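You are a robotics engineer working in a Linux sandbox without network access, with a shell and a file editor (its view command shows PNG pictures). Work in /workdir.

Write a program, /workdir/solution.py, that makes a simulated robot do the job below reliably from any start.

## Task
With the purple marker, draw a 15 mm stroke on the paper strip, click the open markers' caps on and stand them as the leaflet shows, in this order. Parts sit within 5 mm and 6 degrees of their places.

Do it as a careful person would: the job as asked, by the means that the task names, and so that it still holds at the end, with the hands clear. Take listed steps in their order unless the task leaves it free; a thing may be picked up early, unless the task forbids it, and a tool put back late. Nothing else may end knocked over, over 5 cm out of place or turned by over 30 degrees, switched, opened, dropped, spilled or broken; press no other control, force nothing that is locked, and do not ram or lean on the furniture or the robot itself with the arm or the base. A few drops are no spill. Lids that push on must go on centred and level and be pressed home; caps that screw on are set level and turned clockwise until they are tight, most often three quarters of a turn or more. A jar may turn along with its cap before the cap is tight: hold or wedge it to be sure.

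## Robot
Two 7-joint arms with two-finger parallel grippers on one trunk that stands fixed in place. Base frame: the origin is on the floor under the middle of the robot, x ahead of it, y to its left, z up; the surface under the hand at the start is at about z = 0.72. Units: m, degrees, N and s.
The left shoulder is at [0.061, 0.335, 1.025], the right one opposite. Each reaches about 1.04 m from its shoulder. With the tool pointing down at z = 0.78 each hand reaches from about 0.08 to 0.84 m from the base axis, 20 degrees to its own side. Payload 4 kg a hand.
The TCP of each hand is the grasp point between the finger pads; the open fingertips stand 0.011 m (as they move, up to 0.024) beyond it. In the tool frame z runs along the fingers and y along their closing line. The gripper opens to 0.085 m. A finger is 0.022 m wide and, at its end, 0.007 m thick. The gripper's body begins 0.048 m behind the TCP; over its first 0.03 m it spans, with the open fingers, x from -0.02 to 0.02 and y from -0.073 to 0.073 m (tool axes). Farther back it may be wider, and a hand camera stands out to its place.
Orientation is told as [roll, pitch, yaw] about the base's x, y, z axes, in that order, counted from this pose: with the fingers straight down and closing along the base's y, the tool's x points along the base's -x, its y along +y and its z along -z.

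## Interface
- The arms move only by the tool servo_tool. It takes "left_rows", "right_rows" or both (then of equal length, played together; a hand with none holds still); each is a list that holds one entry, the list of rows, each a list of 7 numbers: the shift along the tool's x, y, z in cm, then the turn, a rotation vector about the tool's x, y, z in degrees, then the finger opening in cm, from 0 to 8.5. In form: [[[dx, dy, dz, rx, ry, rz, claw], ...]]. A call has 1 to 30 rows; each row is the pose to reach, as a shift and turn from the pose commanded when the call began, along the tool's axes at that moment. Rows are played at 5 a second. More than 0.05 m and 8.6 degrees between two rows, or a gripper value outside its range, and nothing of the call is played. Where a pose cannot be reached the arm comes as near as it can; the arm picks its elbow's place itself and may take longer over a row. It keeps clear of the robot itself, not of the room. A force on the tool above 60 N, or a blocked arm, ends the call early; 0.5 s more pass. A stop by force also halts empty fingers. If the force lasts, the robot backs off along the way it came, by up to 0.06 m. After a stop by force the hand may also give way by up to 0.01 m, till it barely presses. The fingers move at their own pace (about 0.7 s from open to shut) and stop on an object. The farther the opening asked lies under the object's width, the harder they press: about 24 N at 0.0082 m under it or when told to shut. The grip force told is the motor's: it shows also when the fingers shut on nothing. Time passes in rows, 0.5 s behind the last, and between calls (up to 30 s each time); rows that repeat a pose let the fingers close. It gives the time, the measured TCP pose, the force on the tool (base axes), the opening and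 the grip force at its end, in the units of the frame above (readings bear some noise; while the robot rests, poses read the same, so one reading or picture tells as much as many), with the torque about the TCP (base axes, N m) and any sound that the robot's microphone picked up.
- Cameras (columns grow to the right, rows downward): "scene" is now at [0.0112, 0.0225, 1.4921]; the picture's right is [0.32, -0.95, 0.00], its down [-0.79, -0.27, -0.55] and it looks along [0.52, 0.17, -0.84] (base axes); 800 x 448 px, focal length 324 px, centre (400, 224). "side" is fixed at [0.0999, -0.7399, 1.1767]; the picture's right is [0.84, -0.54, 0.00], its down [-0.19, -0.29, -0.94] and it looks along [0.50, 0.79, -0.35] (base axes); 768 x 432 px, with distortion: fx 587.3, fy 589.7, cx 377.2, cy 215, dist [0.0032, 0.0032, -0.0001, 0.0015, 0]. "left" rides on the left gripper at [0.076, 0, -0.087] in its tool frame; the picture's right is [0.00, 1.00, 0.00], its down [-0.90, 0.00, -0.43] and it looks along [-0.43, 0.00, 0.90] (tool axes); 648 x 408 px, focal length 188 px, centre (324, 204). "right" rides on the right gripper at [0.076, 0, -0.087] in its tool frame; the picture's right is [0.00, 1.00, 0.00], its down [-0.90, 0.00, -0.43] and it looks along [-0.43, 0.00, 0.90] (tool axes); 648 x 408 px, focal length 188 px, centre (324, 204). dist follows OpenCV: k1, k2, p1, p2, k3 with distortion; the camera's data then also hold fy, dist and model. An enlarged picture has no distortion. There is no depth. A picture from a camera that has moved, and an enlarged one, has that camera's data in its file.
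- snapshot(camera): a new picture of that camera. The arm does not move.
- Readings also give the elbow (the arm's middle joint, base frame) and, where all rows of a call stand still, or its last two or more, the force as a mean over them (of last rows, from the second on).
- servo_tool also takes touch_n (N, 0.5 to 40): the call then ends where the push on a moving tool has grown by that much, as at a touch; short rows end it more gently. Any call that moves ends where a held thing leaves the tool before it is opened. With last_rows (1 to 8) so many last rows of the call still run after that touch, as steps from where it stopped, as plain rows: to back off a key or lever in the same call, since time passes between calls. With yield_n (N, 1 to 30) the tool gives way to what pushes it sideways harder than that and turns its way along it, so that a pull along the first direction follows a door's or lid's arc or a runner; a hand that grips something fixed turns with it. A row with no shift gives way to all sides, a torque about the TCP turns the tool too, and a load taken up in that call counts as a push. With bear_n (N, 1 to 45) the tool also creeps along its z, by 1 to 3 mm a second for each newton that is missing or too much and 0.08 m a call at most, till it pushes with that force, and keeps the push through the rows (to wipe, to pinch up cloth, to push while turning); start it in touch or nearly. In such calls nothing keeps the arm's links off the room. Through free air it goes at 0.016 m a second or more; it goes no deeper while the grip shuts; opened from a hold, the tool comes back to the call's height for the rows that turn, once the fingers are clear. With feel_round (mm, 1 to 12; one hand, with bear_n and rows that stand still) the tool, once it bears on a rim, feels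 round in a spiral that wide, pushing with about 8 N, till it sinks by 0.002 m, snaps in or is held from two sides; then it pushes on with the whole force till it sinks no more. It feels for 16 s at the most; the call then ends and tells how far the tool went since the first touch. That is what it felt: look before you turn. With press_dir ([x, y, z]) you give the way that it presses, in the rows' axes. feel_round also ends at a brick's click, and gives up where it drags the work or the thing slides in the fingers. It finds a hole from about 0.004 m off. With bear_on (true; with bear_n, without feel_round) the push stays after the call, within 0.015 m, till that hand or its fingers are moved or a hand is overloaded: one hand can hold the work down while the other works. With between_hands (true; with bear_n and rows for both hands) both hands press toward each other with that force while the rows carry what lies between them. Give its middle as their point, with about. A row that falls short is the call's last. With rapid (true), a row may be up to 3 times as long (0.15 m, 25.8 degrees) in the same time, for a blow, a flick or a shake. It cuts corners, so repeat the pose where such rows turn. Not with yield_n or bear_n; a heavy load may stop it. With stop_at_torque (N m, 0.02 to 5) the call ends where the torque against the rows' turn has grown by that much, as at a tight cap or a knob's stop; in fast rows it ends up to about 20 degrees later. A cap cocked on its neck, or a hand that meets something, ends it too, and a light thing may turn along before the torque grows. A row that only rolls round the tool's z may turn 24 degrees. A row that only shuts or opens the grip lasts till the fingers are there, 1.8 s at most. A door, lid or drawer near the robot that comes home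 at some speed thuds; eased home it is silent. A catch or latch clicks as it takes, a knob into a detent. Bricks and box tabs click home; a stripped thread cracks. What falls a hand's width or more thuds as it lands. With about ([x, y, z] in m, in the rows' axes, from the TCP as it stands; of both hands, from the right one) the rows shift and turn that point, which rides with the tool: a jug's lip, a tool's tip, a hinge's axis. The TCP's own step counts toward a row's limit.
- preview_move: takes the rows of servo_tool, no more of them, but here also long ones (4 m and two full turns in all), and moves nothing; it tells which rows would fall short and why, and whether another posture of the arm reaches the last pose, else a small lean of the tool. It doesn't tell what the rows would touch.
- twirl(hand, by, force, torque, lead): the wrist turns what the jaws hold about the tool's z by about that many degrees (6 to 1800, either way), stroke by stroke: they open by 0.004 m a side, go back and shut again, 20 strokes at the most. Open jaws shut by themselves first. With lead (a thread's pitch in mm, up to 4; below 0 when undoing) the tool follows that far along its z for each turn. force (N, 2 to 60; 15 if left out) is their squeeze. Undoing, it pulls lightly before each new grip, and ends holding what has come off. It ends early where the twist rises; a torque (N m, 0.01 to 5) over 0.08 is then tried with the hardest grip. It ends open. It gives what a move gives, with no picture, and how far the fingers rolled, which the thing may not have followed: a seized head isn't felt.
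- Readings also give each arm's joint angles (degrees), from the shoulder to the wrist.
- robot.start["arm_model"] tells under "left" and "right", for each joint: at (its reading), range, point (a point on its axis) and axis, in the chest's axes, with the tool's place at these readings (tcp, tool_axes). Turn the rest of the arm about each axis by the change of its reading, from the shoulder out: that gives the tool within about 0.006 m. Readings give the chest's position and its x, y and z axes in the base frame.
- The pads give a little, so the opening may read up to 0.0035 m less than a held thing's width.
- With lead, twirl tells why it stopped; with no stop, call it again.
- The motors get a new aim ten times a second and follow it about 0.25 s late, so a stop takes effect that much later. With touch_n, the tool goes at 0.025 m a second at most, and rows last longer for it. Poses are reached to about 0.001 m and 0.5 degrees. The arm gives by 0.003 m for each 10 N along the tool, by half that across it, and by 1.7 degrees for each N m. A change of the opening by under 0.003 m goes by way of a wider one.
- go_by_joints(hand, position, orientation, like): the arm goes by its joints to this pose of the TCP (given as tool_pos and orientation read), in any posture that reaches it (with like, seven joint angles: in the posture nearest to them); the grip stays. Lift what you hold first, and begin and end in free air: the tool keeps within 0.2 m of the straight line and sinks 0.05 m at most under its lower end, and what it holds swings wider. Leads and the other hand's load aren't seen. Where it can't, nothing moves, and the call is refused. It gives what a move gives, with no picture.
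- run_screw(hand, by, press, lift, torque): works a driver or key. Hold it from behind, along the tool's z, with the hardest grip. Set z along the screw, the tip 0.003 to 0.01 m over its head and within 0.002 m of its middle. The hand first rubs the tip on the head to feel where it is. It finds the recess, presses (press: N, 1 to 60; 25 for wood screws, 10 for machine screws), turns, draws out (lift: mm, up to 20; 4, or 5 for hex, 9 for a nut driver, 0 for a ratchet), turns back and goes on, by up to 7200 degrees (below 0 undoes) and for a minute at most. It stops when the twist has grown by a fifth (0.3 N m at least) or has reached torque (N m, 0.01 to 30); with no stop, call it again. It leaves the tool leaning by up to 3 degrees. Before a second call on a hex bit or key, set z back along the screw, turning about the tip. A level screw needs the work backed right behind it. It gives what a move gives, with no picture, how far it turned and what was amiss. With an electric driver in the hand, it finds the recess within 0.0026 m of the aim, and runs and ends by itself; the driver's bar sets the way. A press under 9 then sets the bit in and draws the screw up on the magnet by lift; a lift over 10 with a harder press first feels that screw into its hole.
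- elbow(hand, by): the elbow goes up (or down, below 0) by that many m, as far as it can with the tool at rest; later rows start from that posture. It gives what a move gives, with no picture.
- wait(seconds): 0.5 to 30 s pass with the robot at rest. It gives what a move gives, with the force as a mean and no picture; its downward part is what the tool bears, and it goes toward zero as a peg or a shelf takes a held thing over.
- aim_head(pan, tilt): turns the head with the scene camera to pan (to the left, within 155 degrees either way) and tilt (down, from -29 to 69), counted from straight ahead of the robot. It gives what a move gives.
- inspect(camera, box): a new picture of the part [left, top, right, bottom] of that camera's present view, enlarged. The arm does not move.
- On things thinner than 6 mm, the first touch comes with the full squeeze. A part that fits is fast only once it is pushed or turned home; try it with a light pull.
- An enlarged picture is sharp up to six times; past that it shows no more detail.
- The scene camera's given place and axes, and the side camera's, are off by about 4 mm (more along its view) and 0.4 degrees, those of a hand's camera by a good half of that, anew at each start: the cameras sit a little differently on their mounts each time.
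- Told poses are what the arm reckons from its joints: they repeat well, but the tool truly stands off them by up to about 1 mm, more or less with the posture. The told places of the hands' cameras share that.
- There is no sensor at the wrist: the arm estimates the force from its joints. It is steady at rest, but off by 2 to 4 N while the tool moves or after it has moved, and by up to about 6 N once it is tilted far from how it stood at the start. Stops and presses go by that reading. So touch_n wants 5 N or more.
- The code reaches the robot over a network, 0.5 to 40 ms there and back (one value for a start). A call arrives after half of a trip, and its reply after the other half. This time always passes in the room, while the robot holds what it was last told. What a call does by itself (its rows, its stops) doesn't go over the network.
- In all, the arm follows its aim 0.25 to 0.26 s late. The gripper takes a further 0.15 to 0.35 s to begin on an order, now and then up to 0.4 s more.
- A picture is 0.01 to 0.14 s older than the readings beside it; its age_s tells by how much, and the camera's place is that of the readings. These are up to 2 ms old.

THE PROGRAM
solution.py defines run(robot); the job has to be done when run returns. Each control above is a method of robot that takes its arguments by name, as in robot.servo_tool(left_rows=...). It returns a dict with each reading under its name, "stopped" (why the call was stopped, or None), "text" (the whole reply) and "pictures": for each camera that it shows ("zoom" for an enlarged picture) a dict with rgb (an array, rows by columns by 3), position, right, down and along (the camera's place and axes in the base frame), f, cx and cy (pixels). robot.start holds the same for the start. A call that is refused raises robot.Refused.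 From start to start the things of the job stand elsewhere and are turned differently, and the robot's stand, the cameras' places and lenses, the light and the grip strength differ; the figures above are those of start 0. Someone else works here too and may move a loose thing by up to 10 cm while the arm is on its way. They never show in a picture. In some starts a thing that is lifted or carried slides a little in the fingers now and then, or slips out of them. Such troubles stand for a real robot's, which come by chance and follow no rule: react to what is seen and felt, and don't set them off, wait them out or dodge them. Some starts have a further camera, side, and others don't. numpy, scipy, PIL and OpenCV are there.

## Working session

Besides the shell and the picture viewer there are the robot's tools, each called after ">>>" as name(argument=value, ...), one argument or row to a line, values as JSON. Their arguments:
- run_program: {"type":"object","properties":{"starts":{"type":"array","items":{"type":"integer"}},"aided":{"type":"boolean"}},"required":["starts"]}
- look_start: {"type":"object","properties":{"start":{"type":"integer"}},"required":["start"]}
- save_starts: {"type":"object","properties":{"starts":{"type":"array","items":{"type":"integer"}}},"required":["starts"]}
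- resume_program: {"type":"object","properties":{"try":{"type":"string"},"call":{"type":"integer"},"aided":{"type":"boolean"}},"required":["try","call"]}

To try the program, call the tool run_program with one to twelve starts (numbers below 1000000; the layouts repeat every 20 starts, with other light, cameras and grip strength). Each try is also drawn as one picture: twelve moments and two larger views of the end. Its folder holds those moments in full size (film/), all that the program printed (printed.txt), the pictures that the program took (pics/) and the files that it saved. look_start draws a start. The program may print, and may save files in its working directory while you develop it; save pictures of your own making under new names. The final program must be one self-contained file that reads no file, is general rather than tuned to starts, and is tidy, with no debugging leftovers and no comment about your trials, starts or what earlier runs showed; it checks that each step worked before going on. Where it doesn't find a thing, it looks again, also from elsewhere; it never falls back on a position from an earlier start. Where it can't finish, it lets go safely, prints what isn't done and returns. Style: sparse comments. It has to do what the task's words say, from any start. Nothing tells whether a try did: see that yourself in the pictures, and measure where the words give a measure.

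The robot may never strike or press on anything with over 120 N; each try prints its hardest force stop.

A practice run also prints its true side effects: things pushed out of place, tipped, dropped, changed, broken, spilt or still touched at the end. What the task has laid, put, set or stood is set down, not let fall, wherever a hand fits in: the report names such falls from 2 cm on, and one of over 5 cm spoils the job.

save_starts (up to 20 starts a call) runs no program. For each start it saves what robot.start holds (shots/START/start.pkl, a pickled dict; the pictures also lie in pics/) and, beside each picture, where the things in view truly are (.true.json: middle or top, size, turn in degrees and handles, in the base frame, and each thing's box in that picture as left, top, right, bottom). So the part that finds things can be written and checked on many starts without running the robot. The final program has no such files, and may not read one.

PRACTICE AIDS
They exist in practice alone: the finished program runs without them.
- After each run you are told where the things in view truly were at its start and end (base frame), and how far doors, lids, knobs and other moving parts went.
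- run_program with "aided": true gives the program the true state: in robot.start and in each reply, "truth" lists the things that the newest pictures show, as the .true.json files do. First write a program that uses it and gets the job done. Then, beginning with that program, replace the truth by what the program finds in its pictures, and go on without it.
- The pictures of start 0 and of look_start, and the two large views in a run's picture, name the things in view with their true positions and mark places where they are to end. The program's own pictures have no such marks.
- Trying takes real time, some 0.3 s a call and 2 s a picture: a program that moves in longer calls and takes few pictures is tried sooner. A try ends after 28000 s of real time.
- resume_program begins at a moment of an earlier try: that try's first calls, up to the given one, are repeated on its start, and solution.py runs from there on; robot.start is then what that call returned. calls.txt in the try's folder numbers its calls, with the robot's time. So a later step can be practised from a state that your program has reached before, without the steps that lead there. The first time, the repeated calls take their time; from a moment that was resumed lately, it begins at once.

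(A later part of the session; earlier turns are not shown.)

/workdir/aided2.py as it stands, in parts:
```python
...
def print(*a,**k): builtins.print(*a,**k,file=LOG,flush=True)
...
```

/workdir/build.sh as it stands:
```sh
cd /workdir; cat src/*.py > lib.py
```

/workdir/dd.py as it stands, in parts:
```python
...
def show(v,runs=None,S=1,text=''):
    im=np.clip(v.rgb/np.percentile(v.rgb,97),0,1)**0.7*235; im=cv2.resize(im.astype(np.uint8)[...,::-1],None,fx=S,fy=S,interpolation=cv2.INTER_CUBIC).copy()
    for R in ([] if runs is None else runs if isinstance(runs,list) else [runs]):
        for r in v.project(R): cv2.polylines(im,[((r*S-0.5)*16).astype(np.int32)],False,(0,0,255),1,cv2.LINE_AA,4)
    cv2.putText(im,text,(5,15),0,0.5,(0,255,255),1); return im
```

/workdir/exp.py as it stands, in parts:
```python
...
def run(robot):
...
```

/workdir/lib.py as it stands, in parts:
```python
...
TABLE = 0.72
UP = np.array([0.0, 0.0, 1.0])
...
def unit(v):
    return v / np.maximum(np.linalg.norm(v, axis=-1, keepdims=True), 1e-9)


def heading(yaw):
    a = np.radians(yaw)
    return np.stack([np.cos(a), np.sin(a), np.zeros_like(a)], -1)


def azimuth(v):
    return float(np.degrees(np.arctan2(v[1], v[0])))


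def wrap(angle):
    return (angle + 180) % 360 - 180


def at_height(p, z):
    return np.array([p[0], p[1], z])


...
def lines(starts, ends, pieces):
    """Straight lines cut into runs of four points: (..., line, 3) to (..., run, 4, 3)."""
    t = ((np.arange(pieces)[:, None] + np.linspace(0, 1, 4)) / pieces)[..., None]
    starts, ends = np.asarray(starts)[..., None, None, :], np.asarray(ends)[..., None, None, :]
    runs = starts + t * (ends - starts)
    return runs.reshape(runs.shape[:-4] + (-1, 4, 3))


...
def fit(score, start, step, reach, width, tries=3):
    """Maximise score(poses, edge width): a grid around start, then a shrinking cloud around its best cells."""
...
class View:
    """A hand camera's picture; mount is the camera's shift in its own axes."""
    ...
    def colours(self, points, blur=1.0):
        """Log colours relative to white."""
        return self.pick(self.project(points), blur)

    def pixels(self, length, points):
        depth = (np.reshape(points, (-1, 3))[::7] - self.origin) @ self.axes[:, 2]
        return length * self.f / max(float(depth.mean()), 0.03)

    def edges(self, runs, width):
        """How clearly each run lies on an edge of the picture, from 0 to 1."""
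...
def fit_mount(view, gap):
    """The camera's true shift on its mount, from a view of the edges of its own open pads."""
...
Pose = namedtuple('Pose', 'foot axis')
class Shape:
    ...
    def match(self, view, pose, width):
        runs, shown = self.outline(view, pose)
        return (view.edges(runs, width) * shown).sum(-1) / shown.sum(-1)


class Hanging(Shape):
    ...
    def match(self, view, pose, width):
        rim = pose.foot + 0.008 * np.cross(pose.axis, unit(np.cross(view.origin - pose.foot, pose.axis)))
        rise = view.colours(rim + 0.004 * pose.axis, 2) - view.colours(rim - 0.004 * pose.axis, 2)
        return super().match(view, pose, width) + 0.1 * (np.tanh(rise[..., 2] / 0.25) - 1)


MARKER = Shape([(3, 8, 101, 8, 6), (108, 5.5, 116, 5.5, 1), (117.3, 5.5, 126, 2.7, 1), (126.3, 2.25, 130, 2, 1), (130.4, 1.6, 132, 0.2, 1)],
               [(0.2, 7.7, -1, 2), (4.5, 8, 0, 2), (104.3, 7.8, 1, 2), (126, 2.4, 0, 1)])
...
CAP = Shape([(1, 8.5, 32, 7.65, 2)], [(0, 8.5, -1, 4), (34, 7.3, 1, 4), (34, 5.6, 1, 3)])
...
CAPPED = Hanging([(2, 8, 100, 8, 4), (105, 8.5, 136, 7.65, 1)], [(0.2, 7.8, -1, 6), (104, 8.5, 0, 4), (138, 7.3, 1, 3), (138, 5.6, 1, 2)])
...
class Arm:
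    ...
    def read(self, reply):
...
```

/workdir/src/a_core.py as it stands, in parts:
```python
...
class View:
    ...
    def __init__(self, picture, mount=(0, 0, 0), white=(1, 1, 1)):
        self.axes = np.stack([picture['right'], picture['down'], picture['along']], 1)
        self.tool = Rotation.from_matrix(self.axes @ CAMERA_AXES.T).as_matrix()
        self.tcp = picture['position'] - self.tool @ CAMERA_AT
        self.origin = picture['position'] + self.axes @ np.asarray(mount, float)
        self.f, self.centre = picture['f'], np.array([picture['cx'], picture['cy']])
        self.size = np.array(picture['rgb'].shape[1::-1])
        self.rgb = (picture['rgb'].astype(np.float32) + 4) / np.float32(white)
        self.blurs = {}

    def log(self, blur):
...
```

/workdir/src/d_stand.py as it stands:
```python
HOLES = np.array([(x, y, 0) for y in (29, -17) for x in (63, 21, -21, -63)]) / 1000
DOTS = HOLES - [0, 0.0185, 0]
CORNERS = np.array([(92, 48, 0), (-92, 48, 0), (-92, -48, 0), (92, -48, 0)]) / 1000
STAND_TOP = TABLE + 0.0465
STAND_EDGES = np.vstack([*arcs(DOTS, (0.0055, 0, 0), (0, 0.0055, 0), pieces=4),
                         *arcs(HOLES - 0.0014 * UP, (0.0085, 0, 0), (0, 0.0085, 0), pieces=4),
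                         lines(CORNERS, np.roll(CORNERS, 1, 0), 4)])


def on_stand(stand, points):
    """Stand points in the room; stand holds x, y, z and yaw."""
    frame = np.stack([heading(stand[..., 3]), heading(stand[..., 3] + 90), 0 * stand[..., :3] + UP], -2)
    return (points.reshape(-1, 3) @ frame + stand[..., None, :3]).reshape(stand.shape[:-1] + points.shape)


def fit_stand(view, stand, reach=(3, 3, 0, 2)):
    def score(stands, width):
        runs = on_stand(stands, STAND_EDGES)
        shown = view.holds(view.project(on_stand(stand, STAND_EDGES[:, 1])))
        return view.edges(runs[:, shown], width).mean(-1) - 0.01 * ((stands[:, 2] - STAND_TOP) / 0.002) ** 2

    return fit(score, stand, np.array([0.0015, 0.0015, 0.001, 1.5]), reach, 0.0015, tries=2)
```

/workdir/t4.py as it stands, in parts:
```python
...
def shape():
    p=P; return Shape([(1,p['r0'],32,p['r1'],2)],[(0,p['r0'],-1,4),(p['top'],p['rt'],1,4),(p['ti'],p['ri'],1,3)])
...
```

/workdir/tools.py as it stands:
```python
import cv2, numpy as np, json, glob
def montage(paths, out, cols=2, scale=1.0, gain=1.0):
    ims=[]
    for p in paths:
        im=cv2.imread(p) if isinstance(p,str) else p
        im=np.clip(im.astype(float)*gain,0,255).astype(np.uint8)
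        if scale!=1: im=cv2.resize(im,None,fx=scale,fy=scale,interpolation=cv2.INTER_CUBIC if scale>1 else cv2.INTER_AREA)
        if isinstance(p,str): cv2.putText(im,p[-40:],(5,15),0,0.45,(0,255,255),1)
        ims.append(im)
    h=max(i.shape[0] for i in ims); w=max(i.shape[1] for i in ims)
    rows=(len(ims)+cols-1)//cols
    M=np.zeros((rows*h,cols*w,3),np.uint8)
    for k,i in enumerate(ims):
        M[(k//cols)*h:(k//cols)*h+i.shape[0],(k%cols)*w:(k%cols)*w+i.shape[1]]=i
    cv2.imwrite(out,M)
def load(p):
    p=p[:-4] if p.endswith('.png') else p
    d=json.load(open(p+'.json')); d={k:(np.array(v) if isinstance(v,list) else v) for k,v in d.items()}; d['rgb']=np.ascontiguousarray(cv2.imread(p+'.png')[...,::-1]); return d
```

View /workdir/tmp/b.png

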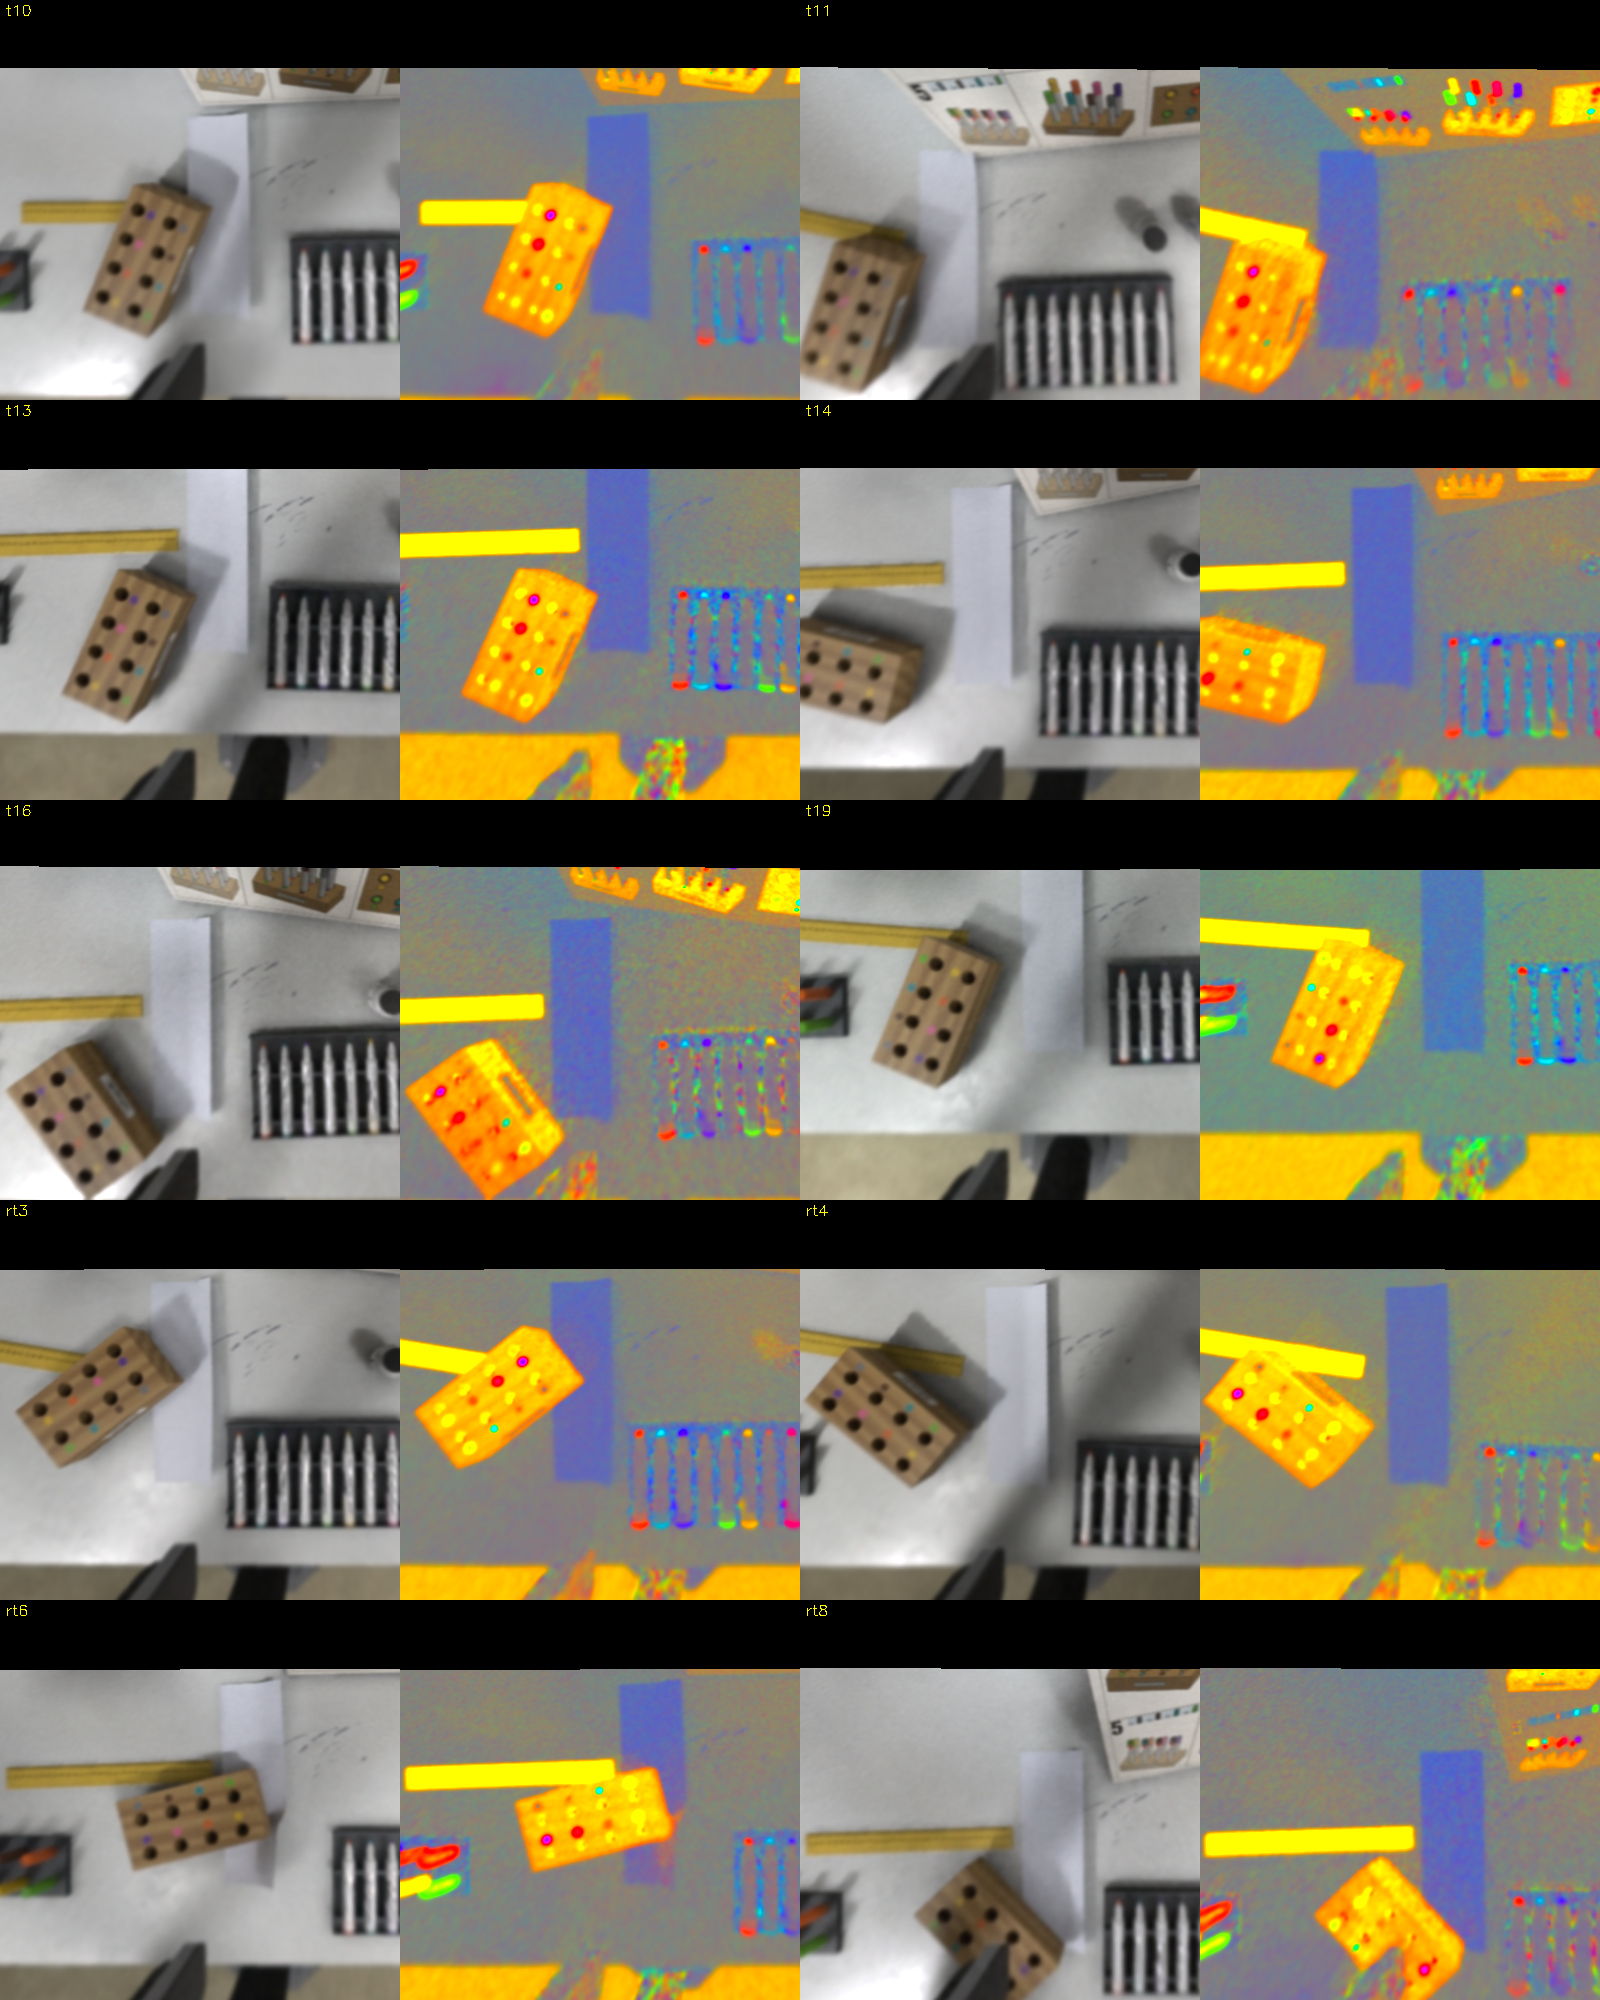

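```bash
cd /workdir
cat > src/d_find.py <<'EOF'


CELL = 0.002


def level_grid(centre, radius, cell=CELL):
    steps = np.arange(-radius, radius, cell)
    return centre + np.stack(np.meshgrid(steps, steps, [0.0], indexing='ij'), -1)[:, :, 0]


def peaks(values, count):
    """The cells of the highest local maxima."""
    cells = np.argwhere(values == cv2.dilate(values, np.ones((9, 9))))
    return [tuple(cell) for cell in cells[np.argsort(-values[tuple(cells.T)])[:count]]]


def sweep(grid, layers, points, layer_of, yaws, count):
    """The best (x, y, z, yaw) for a flat pattern whose points each read one of the layers."""
    size, pad = len(grid), int(np.linalg.norm(points, axis=1).max() / CELL) + 2
    layers = np.pad(np.float32(layers), [(0, 0), (pad, pad), (pad, pad)])
    totals = []
    for yaw in yaws:
        cells = pad + np.rint(placed(np.array([0, 0, 0, yaw]), points) / CELL).astype(int)
        totals.append(sum(layers[k, i:i + size, j:j + size] for k, (i, j, _) in zip(layer_of(yaw), cells)))
    totals = np.array(totals)
    return [np.append(grid[cell], yaws[np.argmax(totals[(..., *cell)])]) for cell in peaks(totals.max(0), count)]


def sweep_edges(view, centre, radius, runs, count):
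    """Likely places of an outline that lies flat at the height of centre."""
    grid = level_grid(centre, radius)
    dashes = lines(-0.003 * heading(np.arange(0, 180, 15)), 0.003 * heading(np.arange(0, 180, 15)), 1)
    layers = [view.edges(grid[:, :, None] + dash, CELL) for dash in dashes]
    slopes = np.array([azimuth(run[-1] - run[0]) for run in runs])
    return sweep(grid, layers, runs[:, 1:3].mean(1), lambda yaw: np.rint((slopes + yaw) / 15).astype(int) % 12,
                 np.arange(0, 360, 3), count)


def lying(place):
    return Pose(place[..., :3], heading(place[..., 3]))


def fit_lying(view, shape, place, reach):
    def score(places, width):
        return shape.match(view, lying(places), width)

    return fit(score, place, np.array([0.0015, 0.0015, 0.002, 1.0]), reach, 0.0012, tries=2)


def fit_upright(view, shape, foot, reach):
    def score(feet, width):
        return shape.match(view, Pose(np.column_stack([feet, np.full(len(feet), foot[2])]), UP), width)

    spot, value = fit(score, foot[:2], np.array([0.001, 0.001]), [reach, reach], 0.001, tries=1)
    return at_height(spot, foot[2]), value
EOF
sed -i 's/on_stand(/placed(/g; s/"""Stand points in the room; stand holds x, y, z and yaw."""/"""Points of a thing in the room; its place holds x, y, z and yaw."""/' src/d_stand.py t6.py; sh build.sh
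cat > d8.py <<'EOF'
from dd import *
class D8:
    def __init__(s,run):
        s.name=run.split('start')[-1]; s.D=pickle.load(open(run+'/data2.pkl','rb')); s.truth=s.D['truth']
        if isinstance(s.truth,list): s.truth={t['name']:t for t in s.truth}
        f=run+'/mount.pkl'
        if not os.path.exists(f): pickle.dump({k:fit_mount(View(s.D[k+'_survey']),0.085)[0] for k in 'LR'},open(f,'wb'))
        s.mount=pickle.load(open(f,'rb')); s.white={}
        for k in 'LR':
            v=View(s.D[k+'_survey']); g=np.stack(np.meshgrid(np.arange(.5,.8,.01),np.arange(-.15,.15,.01)+v.tcp[1],[TABLE]),-1).reshape(-1,3)
            c=v.colours(g); b=c.sum(1); s.white[k]=np.exp(np.median(c[(b>np.percentile(b,50))&(b<np.percentile(b,90))],0))
    def __call__(s,key):
        k='R' if key.startswith(('R_','tray','paper')) else 'L'
        v=View(s.D[key],s.mount[k],s.white[k]); v.truth=s.truth; return v
RUNS8=sorted(glob.glob('runs/008*'))
EOF
cat > t9.py <<'EOF'
from d8 import *
ims=[]
for r in RUNS8[:2]:
    d=D8(r)
    for k in ['tray_zoom','caps_zoom','stand_zoom','paper_zoom']:
        v=d(k); print(k,v.tcp*1000,v.f); ims.append(show(v,None,0.75,k))
montage(ims,'tmp/a.png',4)
print(list(d.truth))
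EOF
python3 t9.py
```

```text
tray_zoom [ 488.6 -262.4  860. ] 405.5
caps_zoom [472.6 349.3 860.5] 551.4
stand_zoom [532.   63.6 930.1] 468.2
paper_zoom [574.1 -87.7 950. ] 368.5
tray_zoom [ 424.5 -131.9  860.2] 405.5
caps_zoom [401.5 478.1 860.3] 553.3
stand_zoom [455.2 181.  929.6] 467.3
paper_zoom [524.6  12.9 949.9] 368.5
['purple marker', 'paper strip', 'bamboo stand', 'yellow marker', 'orange marker', 'pink marker', 'lime marker', 'teal marker', 'brown marker', 'grey marker', 'yellow marker cap', 'orange marker cap', 'pink marker cap', 'purple marker cap', 'lime marker cap', 'teal marker cap']
```

View /workdir/tmp/a.png

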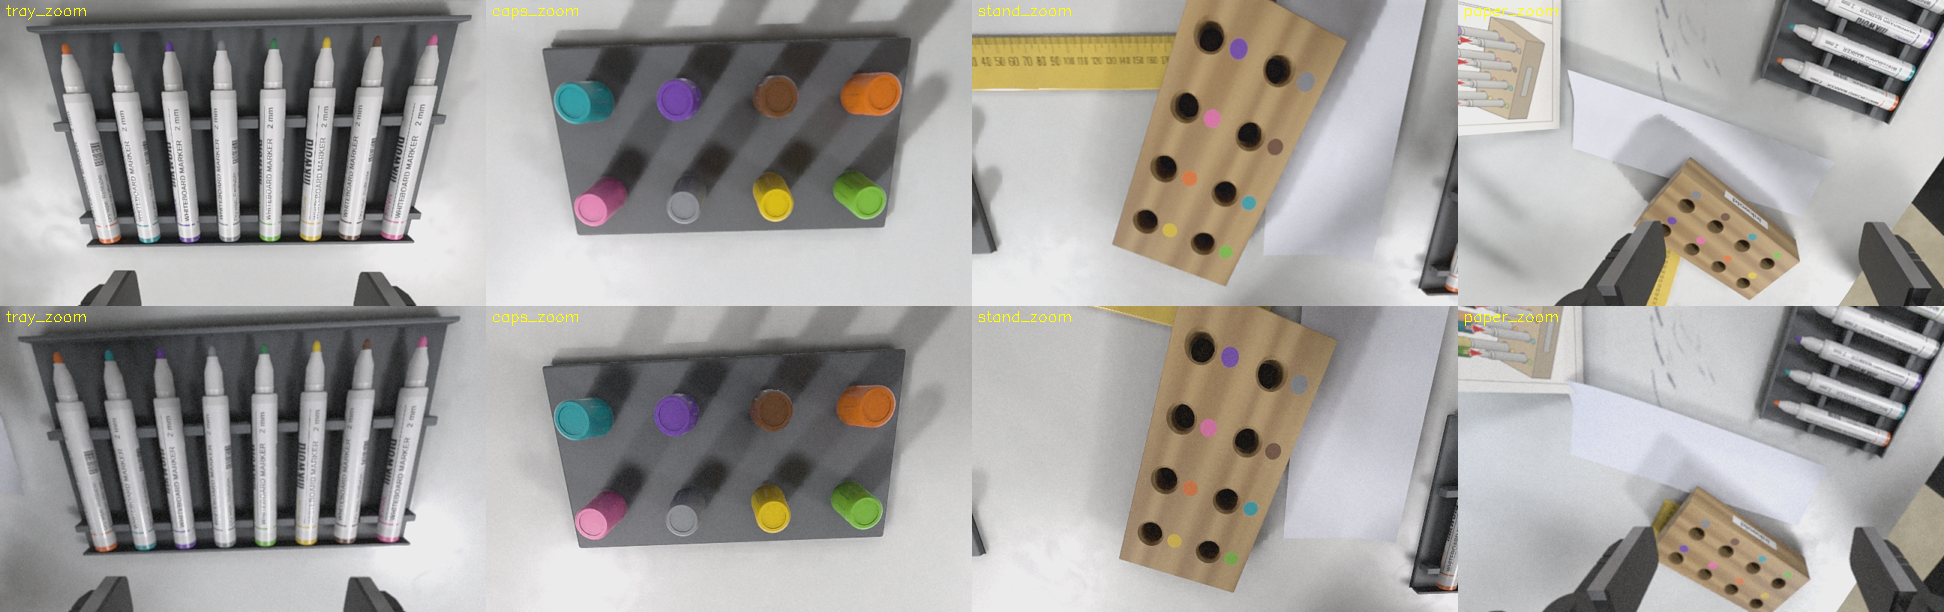

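```bash
cd /workdir && cat > t10.py <<'EOF'
from d8 import *
FLAT=MARKER.runs*[1,1,0]
cols={c:[] for c in COL}
for r in RUNS8:
    d=D8(r); T=d.truth
    P={c:np.array(T[c+' marker']['centre']) for c in COL}; mid=np.mean(list(P.values()),0)
    for k,rad in [('R_survey',0.25),('tray_zoom',0.16)]:
        v=d(k); t0=time.time()
        C=sweep_edges(v,mid,rad,FLAT,24); t1=time.time()
        out=[]
        for p in C:
            q,sc=fit_lying(v,MARKER,p,[2,1,0,1]); L=lying(q); cen=L.foot+0.066*L.axis
            c=min(P,key=lambda c:np.linalg.norm(P[c]-cen)); e=np.linalg.norm((P[c]-cen)[:2]); good=e<0.004 and abs(wrap(q[3]))<20
            pale=v.colours(L.foot+np.arange(.02,.11,.01)[:,None]*L.axis+0.006*UP,1.5).mean()
            out.append((good,sc,pale,(q[2]-0.738)*1000))
            if good and k=='tray_zoom':
                pts=L.foot+np.array([0.0022,0.1285])[:,None]*L.axis+np.array([0.0075,0.001])[:,None]*unit(v.origin-cen)
                cols[c].append(v.colours(pts,v.pixels(0.0007,pts))-pale)
        g=[o for o in out if o[0]]; b=sorted([o for o in out if not o[0]],key=lambda o:-o[1])
        print(d.name,k,'%.1f %.1f'%(t1-t0,time.time()-t1),len(g),'rank',max([i for i,o in enumerate(out) if o[0]]+[-1]),'good %.2f-%.2f pale %.2f dz %.1f'%(min(o[1] for o in g),max(o[1] for o in g),min(o[2] for o in g),np.mean([o[3] for o in g])),'bad',[('%.2f'%o[1],'%.1f'%o[2]) for o in b[:4]])
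np.set_printoptions(precision=2)
for c in COL:
    A=np.array(cols[c]); ch=A-A.mean(-1,keepdims=True); print(c,len(A),'plug',ch[:,0].mean(0),ch[:,0].std(0),'%.2f'%A[:,0].mean(),'nib',ch[:,1].mean(0),ch[:,1].std(0),'%.2f'%A[:,1].mean())
EOF
python3 t10.py
```

```text
10 R_survey 0.7 1.5 3 rank 4 good 0.73-0.73 pale 0.13 dz 0.5 bad [('0.74', '-1.3'), ('0.74', '0.2'), ('0.73', '0.1'), ('0.73', '-1.4')]
10 tray_zoom 0.3 1.6 8 rank 7 good 0.72-0.77 pale 0.06 dz -0.4 bad [('0.58', '-1.9'), ('0.55', '-2.1'), ('0.55', '-0.7'), ('0.54', '-0.9')]
11 R_survey 0.7 1.5 1 rank 13 good 0.70-0.70 pale 0.15 dz -4.0 bad [('0.74', '-1.3'), ('0.73', '-0.0'), ('0.72', '-1.4'), ('0.72', '0.1')]
11 tray_zoom 0.3 2.3 8 rank 11 good 0.68-0.76 pale -0.01 dz 0.6 bad [('0.55', '-0.5'), ('0.55', '-2.1'), ('0.54', '-2.1'), ('0.53', '-0.7')]
13 R_survey 0.6 1.6 4 rank 4 good 0.76-0.78 pale -0.21 dz 3.9 bad [('0.76', '0.1'), ('0.75', '0.2'), ('0.74', '0.1'), ('0.73', '-0.6')]
13 tray_zoom 0.3 1.7 8 rank 9 good 0.75-0.82 pale -0.21 dz -0.2 bad [('0.61', '-2.0'), ('0.59', '-0.7'), ('0.58', '-2.1'), ('0.58', '-1.5')]
14 R_survey 0.9 1.7 5 rank 14 good 0.72-0.75 pale -0.04 dz -4.0 bad [('0.72', '-1.4'), ('0.72', '-1.2'), ('0.72', '-1.3'), ('0.71', '0.2')]
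14 tray_zoom 0.3 2.0 8 rank 7 good 0.71-0.77 pale -0.18 dz -0.1 bad [('0.55', '-2.1'), ('0.54', '-1.3'), ('0.54', '-0.8'), ('0.54', '-2.0')]
16 R_survey 0.6 1.4 3 rank 7 good 0.77-0.81 pale 0.12 dz -6.1 bad [('0.81', '0.1'), ('0.80', '0.1'), ('0.80', '0.1'), ('0.79', '0.2')]
16 tray_zoom 0.3 1.7 8 rank 7 good 0.77-0.82 pale 0.09 dz -0.6 bad [('0.60', '-1.8'), ('0.60', '-0.8'), ('0.59', '-0.6'), ('0.58', '-1.0')]
19 R_survey 0.6 1.6 6 rank 7 good 0.73-0.76 pale -0.12 dz 1.4 bad [('0.73', '0.1'), ('0.70', '-0.5'), ('0.70', '-1.5'), ('0.66', '-0.4')]
19 tray_zoom 0.3 1.6 8 rank 7 good 0.72-0.78 pale -0.19 dz 0.7 bad [('0.59', '-1.1'), ('0.57', '-1.1'), ('0.56', '-1.1'), ('0.55', '-0.9')]
3 R_survey 1.3 1.7 7 rank 7 good 0.74-0.80 pale -0.06 dz -3.0 bad [('0.77', '0.2'), ('0.73', '-0.4'), ('0.71', '-0.5'), ('0.71', '-1.6')]
3 tray_zoom 0.3 1.7 8 rank 7 good 0.75-0.82 pale -0.25 dz -0.1 bad [('0.62', '-2.3'), ('0.61', '-2.2'), ('0.59', '-1.3'), ('0.58', '-1.0')]
4 R_survey 0.6 1.5 5 rank 8 good 0.75-0.79 pale -0.01 dz -2.9 bad [('0.77', '0.1'), ('0.75', '-1.5'), ('0.75', '-1.6'), ('0.73', '0.0')]
4 tray_zoom 0.3 1.5 8 rank 7 good 0.75-0.79 pale -0.06 dz 0.0 bad [('0.58', '-2.3'), ('0.56', '-2.0'), ('0.56', '-1.2'), ('0.54', '-0.8')]
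6 R_survey 0.6 3.0 2 rank 13 good 0.71-0.73 pale 0.12 dz -2.0 bad [('0.73', '-1.4'), ('0.73', '-0.5'), ('0.72', '-1.1'), ('0.72', '-1.0')]
6 tray_zoom 0.3 2.8 8 rank 13 good 0.68-0.77 pale 0.02 dz -0.2 bad [('0.56', '-1.1'), ('0.55', '-0.7'), ('0.54', '-0.9'), ('0.53', '-0.5')]Traceback (most recent call last):
  File "/workdir/t10.py", line 20, in <module>
    print(d.name,k,'%.1f %.1f'%(t1-t0,time.time()-t1),len(g),'rank',max([i for i,o in enumerate(out) if o[0]]+[-1]),'good %.2f-%.2f pale %.2f dz %.1f'%(min(o[1] for o in g),max(o[1] for o in g),min(o[2] for o in g),np.mean([o[3] for o in g])),'bad',[('%.2f'%o[1],'%.1f'%o[2]) for o in b[:4]])
                                                                                                                                                        ~~~^^^^^^^^^^^^^^^^^
ValueError: min() iterable argument is empty
```

```bash
cd /workdir && python3 - <<'EOF'
s=open('src/a_core.py').read()
s=s.replace("""        self.rgb = (picture['rgb'].astype(np.float32) + 4) / np.float32(white)
""","""        self.rgb = (picture['rgb'].astype(np.float32) + 4) / np.float32(white)
        self.rgb /= np.percentile(self.rgb[::4, ::4].mean(-1), 90)
""")
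open('src/a_core.py','w').write(s)
s=open('src/d_find.py').read()
s=s.replace("return shape.match(view, lying(places), width)\n","return shape.match(view, lying(places), width) - 0.01 * np.log1p(((places[:, 2] - place[2]) / 0.002) ** 2)\n")
open('src/d_find.py','w').write(s)
EOF
sh build.sh; sed -i "s/\[('R_survey',0.25),('tray_zoom',0.16)\]/[('tray_zoom',0.16)]/" t10.py; python3 t10.py | cut -c1-200
cat > t11.py <<'EOF'
from d8 import *
cols={c:[] for c in COL}
for r in RUNS8:
    d=D8(r); T=d.truth
    P={c:np.array(T[c+' marker cap']['centre']) for c in COL[:6]}; P['grey']=(P['yellow']+P['pink'])/2; P['brown']=(P['orange']+P['purple'])/2
    mid=at_height(np.mean(list(P.values()),0),0.728)
    for k,rad in [('L_survey',0.25),('caps_zoom',0.12)]:
        v=d(k); t0=time.time(); G=level_grid(mid,rad)
        val=np.float32([CAP.match(v,Pose(row,UP),CELL) for row in G]); t1=time.time()
        out=[]
        for cell in peaks(val,30):
            q,sc=fit_upright(v,CAP,G[cell],1)
            c=min(P,key=lambda c:np.linalg.norm(P[c]-q)); e=np.linalg.norm((P[c]-q)[:2]); good=e<0.006
            pts=q+0.034*UP+0.003*heading(np.arange(0,360,60)); col=np.median(v.colours(pts,v.pixels(0.001,pts)),0)
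            out.append((good,sc,col.mean(),c,np.linalg.norm(col-col.mean())))
            if good and k=='caps_zoom': cols[c].append(col)
        g=[o for o in out if o[0]]; b=sorted([o for o in out if not o[0]],key=lambda o:-o[1])
        print(d.name,k,'%.1f %.1f'%(t1-t0,time.time()-t1),len(g),'rank',max([i for i,o in enumerate(out) if o[0]]+[-1]),' '.join('%s%.2f'%(o[3][:2],o[1]) for o in g),'bad',' '.join('%.2f/%.1f/%.1f'%(o[1],o[2],o[4]) for o in b[:4]))
np.set_printoptions(precision=2)
for c in COL:
    A=np.array(cols[c]); ch=A-A.mean(-1,keepdims=True); print(c,len(A),ch.mean(0),ch.std(0),'%.2f %.2f'%(A.mean(),A.mean(1).std()))
EOF
python3 t11.py
```

```text
10 tray_zoom 0.3 2.0 8 rank 7 good 0.72-0.77 pale -0.22 dz -0.3 bad [('0.54', '-2.4'), ('0.54', '-1.0'), ('0.54', '-1.1'), ('0.53', '-0.9')]
11 tray_zoom 0.3 1.9 8 rank 11 good 0.68-0.75 pale -0.28 dz 0.3 bad [('0.54', '-2.4'), ('0.53', '-0.9'), ('0.52', '-0.8'), ('0.51', '-2.4')]
13 tray_zoom 0.5 1.9 8 rank 9 good 0.75-0.82 pale -0.39 dz -0.2 bad [('0.59', '-0.9'), ('0.57', '-2.2'), ('0.57', '-1.6'), ('0.57', '-2.0')]
14 tray_zoom 0.6 1.8 8 rank 7 good 0.71-0.77 pale -0.42 dz -0.1 bad [('0.55', '-2.4'), ('0.54', '-1.1'), ('0.53', '-1.6'), ('0.53', '-2.1')]
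16 tray_zoom 0.4 1.7 8 rank 7 good 0.77-0.82 pale -0.32 dz -0.5 bad [('0.60', '-1.2'), ('0.59', '-1.0'), ('0.58', '-2.2'), ('0.57', '-1.2')]
19 tray_zoom 0.3 1.7 8 rank 7 good 0.72-0.78 pale -0.25 dz 0.5 bad [('0.59', '-1.2'), ('0.55', '-0.9'), ('0.54', '-0.9'), ('0.54', '-1.4')]
3 tray_zoom 0.7 1.8 8 rank 7 good 0.75-0.82 pale -0.47 dz -0.1 bad [('0.59', '-2.5'), ('0.58', '-1.0'), ('0.58', '-1.5'), ('0.57', '-1.3')]
4 tray_zoom 0.5 2.7 8 rank 7 good 0.75-0.79 pale -0.12 dz 0.0 bad [('0.58', '-2.3'), ('0.56', '-1.9'), ('0.54', '-2.1'), ('0.53', '-0.9')]
6 tray_zoom 0.3 2.2 8 rank 13 good 0.68-0.76 pale -0.27 dz -0.1 bad [('0.55', '-1.0'), ('0.54', '-1.1'), ('0.53', '-0.8'), ('0.52', '-1.1')]
8 tray_zoom 0.4 2.6 8 rank 7 good 0.73-0.79 pale -0.27 dz -0.4 bad [('0.58', '-0.8'), ('0.55', '-1.0'), ('0.55', '-1.0'), ('0.55', '-1.3')]
purple 10 plug [-0.03 -0.16  0.19] [0.01 0.02 0.02] -0.18 nib [ 0.02 -0.51  0.49] [0.01 0.02 0.02] -1.07
yellow 10 plug [ 0.28  0.15 -0.43] [0.03 0.02 0.05] -0.21 nib [ 0.64  0.44 -1.09] [0.02 0.02 0.04] -0.70
orange 10 plug [ 0.28 -0.07 -0.2 ] [0.04 0.   0.04] -0.25 nib [ 0.87  0.05 -0.92] [0.04 0.02 0.05] -1.32
pink 10 plug [ 0.23 -0.22 -0.01] [0.02 0.02 0.01] -0.17 nib [ 0.41 -0.44  0.03] [0.01 0.01 0.01] -0.58
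lime 10 plug [-0.02  0.24 -0.22] [0.01 0.02 0.02] -0.37 nib [-0.43  0.45 -0.02] [0.03 0.02 0.01] -1.30
teal 10 plug [-0.22  0.09  0.13] [0.03 0.02 0.02] -0.30 nib [-0.88  0.42  0.46] [0.04 0.02 0.02] -1.32
brown 10 plug [ 0.11 -0.02 -0.08] [0.03 0.01 0.02] -0.66 nib [ 0.36 -0.05 -0.31] [0.01 0.01 0.01] -1.49
grey 10 plug [-0.01 -0.    0.02] [0.01 0.   0.01] -0.40 nib [-0.03 -0.    0.03] [0.   0.   0.01] -0.78
10 L_survey 1.5 0.5 3 rank 29 ye0.65 li0.63 or0.61 bad 0.73/-1.8/0.1 0.70/-0.0/0.0 0.69/-0.0/0.0 0.67/-1.3/0.1
10 caps_zoom 0.4 0.6 6 rank 10 ye0.61 or0.57 te0.52 li0.53 br0.50 pu0.43 bad 0.39/-2.4/0.2 0.34/-2.2/0.1 0.32/-1.3/0.0 0.32/-1.8/0.0
11 L_survey 1.1 0.5 5 rank 26 pu0.72 br0.69 li0.66 or0.65 ye0.64 bad 0.77/-1.7/0.1 0.75/-2.2/0.9 0.74/-2.1/0.1 0.73/-0.8/0.0
11 caps_zoom 0.4 0.7 7 rank 11 ye0.62 or0.57 te0.56 li0.55 br0.48 pi0.53 pu0.43 bad 0.37/-1.3/0.7 0.37/-2.2/0.0 0.32/-2.2/0.1 0.32/-2.2/0.0
13 L_survey 1.3 0.9 5 rank 18 ye0.70 or0.68 pi0.67 li0.64 te0.62 bad 0.77/-2.4/0.1 0.71/-2.3/0.0 0.71/-2.4/0.3 0.70/-0.1/0.0
13 caps_zoom 0.8 0.7 6 rank 10 ye0.64 or0.61 te0.60 li0.58 br0.55 pu0.50 bad 0.43/-2.4/0.1 0.38/-2.1/0.0 0.38/-2.2/0.0 0.35/-2.4/0.1
14 L_survey 1.2 1.0 2 rank 18 ye0.69 li0.67 bad 0.76/0.0/0.1 0.75/-2.4/0.1 0.73/-3.0/0.7 0.71/-3.0/0.6
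14 caps_zoom 0.4 0.6 7 rank 12 ye0.65 or0.59 te0.56 li0.57 br0.53 pu0.43 pi0.53 bad 0.38/-2.4/0.1 0.36/-1.5/0.6 0.35/-2.3/0.0 0.34/-2.3/0.1
16 L_survey 2.0 0.8 6 rank 22 pu0.73 li0.71 ye0.71 te0.69 gr0.70 pi0.67 bad 0.76/-3.0/0.5 0.75/-2.4/0.0 0.74/-2.4/0.4 0.74/0.0/0.0
16 caps_zoom 0.4 0.5 6 rank 11 ye0.63 or0.62 li0.60 te0.60 br0.57 pu0.44 bad 0.43/-2.5/0.1 0.40/-1.5/0.6 0.35/-2.2/0.0 0.35/-2.4/0.0
19 L_survey 1.1 0.5 5 rank 24 ye0.67 or0.62 li0.59 te0.58 pi0.57 bad 0.68/-1.9/0.0 0.66/-1.7/0.2 0.66/-1.9/0.1 0.66/-1.8/0.1
19 caps_zoom 0.4 0.5 6 rank 9 ye0.60 or0.56 te0.55 li0.53 pu0.42 br0.40 bad 0.36/-2.1/0.0 0.32/-2.1/0.1 0.31/-1.9/0.0 0.29/-2.0/0.0
3 L_survey 1.1 0.5 3 rank 29 pu0.66 ye0.64 te0.62 bad 0.73/0.0/0.0 0.71/-2.3/0.1 0.70/-2.3/0.1 0.70/-3.0/0.7
3 caps_zoom 0.4 0.5 6 rank 11 ye0.61 or0.58 te0.54 li0.56 br0.49 pu0.41 bad 0.41/-2.4/0.0 0.39/-1.4/0.7 0.37/-2.2/0.1 0.37/-2.4/0.0
4 L_survey 1.1 1.2 2 rank 26 ye0.69 li0.64 bad 0.74/0.1/0.0 0.72/-2.1/0.1 0.70/0.1/0.0 0.70/-3.1/0.8
4 caps_zoom 0.9 0.8 7 rank 12 ye0.65 or0.63 te0.56 li0.56 br0.49 pu0.47 pi0.51 bad 0.42/-2.5/0.1 0.39/-2.2/0.0 0.39/-2.4/0.0 0.38/-2.5/0.1
6 L_survey 1.1 0.6 3 rank 22 ye0.67 li0.63 or0.62 bad 0.72/-0.0/0.0 0.72/-2.2/0.0 0.69/-2.1/0.1 0.68/-0.1/0.0
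6 caps_zoom 0.5 0.7 6 rank 10 ye0.60 or0.55 te0.53 li0.54 br0.48 pu0.42 bad 0.35/-2.4/0.0 0.32/-2.3/0.1 0.31/-2.2/0.1 0.30/-1.2/0.1
8 L_survey 1.2 0.6 7 rank 29 ye0.71 li0.71 gr0.70 or0.67 te0.67 pu0.65 pi0.64 bad 0.79/-2.4/0.1 0.77/-2.1/0.1 0.77/-2.1/0.0 0.75/-2.0/0.1
8 caps_zoom 0.4 0.8 6 rank 10 ye0.62 or0.60 te0.55 li0.60 br0.51 pu0.38 bad 0.43/-2.4/0.0 0.41/-2.3/0.0 0.37/-2.4/0.1 0.36/-1.8/0.0
purple 10 [ 0.02 -0.57  0.54] [0.01 0.02 0.02] -1.01 0.06
yellow 10 [ 0.97  0.76 -1.73] [0.13 0.13 0.26] -1.05 0.12
orange 10 [ 1.11  0.25 -1.37] [0.08 0.07 0.15] -1.37 0.08
pink 3 [ 0.32 -0.33  0.01] [0.02 0.03 0.01] -0.30 0.05
lime 10 [ 0.11  0.65 -0.76] [0.02 0.03 0.05] -0.98 0.05
teal 10 [-0.97  0.45  0.52] [0.09 0.04 0.05] -0.97 0.07
brown 10 [ 0.54  0.01 -0.55] [0.03 0.01 0.04] -1.72 0.09/workdir/t11.py:21: RuntimeWarning: Mean of empty slice.
  A=np.array(cols[c]); ch=A-A.mean(-1,keepdims=True); print(c,len(A),ch.mean(0),ch.std(0),'%.2f %.2f'%(A.mean(),A.mean(1).std()))
numpy/_core/_methods.py:136: RuntimeWarning: invalid value encountered in divide
  ret = um.true_divide(
numpy/_core/_methods.py:144: RuntimeWarning: invalid value encountered in scalar divide
  ret = ret.dtype.type(ret / rcount)
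numpy/_core/_methods.py:222: RuntimeWarning: Degrees of freedom <= 0 for slice
  ret = _var(a, axis=axis, dtype=dtype, out=out, ddof=ddof,
numpy/_core/_methods.py:180: RuntimeWarning: invalid value encountered in divide
  arrmean = um.true_divide(arrmean, div, out=arrmean,
numpy/_core/_methods.py:214: RuntimeWarning: invalid value encountered in scalar divide
  ret = ret.dtype.type(ret / rcount)
Traceback (most recent call last):
  File "/workdir/t11.py", line 21, in <module>
    A=np.array(cols[c]); ch=A-A.mean(-1,keepdims=True); print(c,len(A),ch.mean(0),ch.std(0),'%.2f %.2f'%(A.mean(),A.mean(1).std()))
                                                                                                                  ~~~~~~^^^
numpy.exceptions.AxisError: axis 1 is out of bounds for array of dimension 1
```

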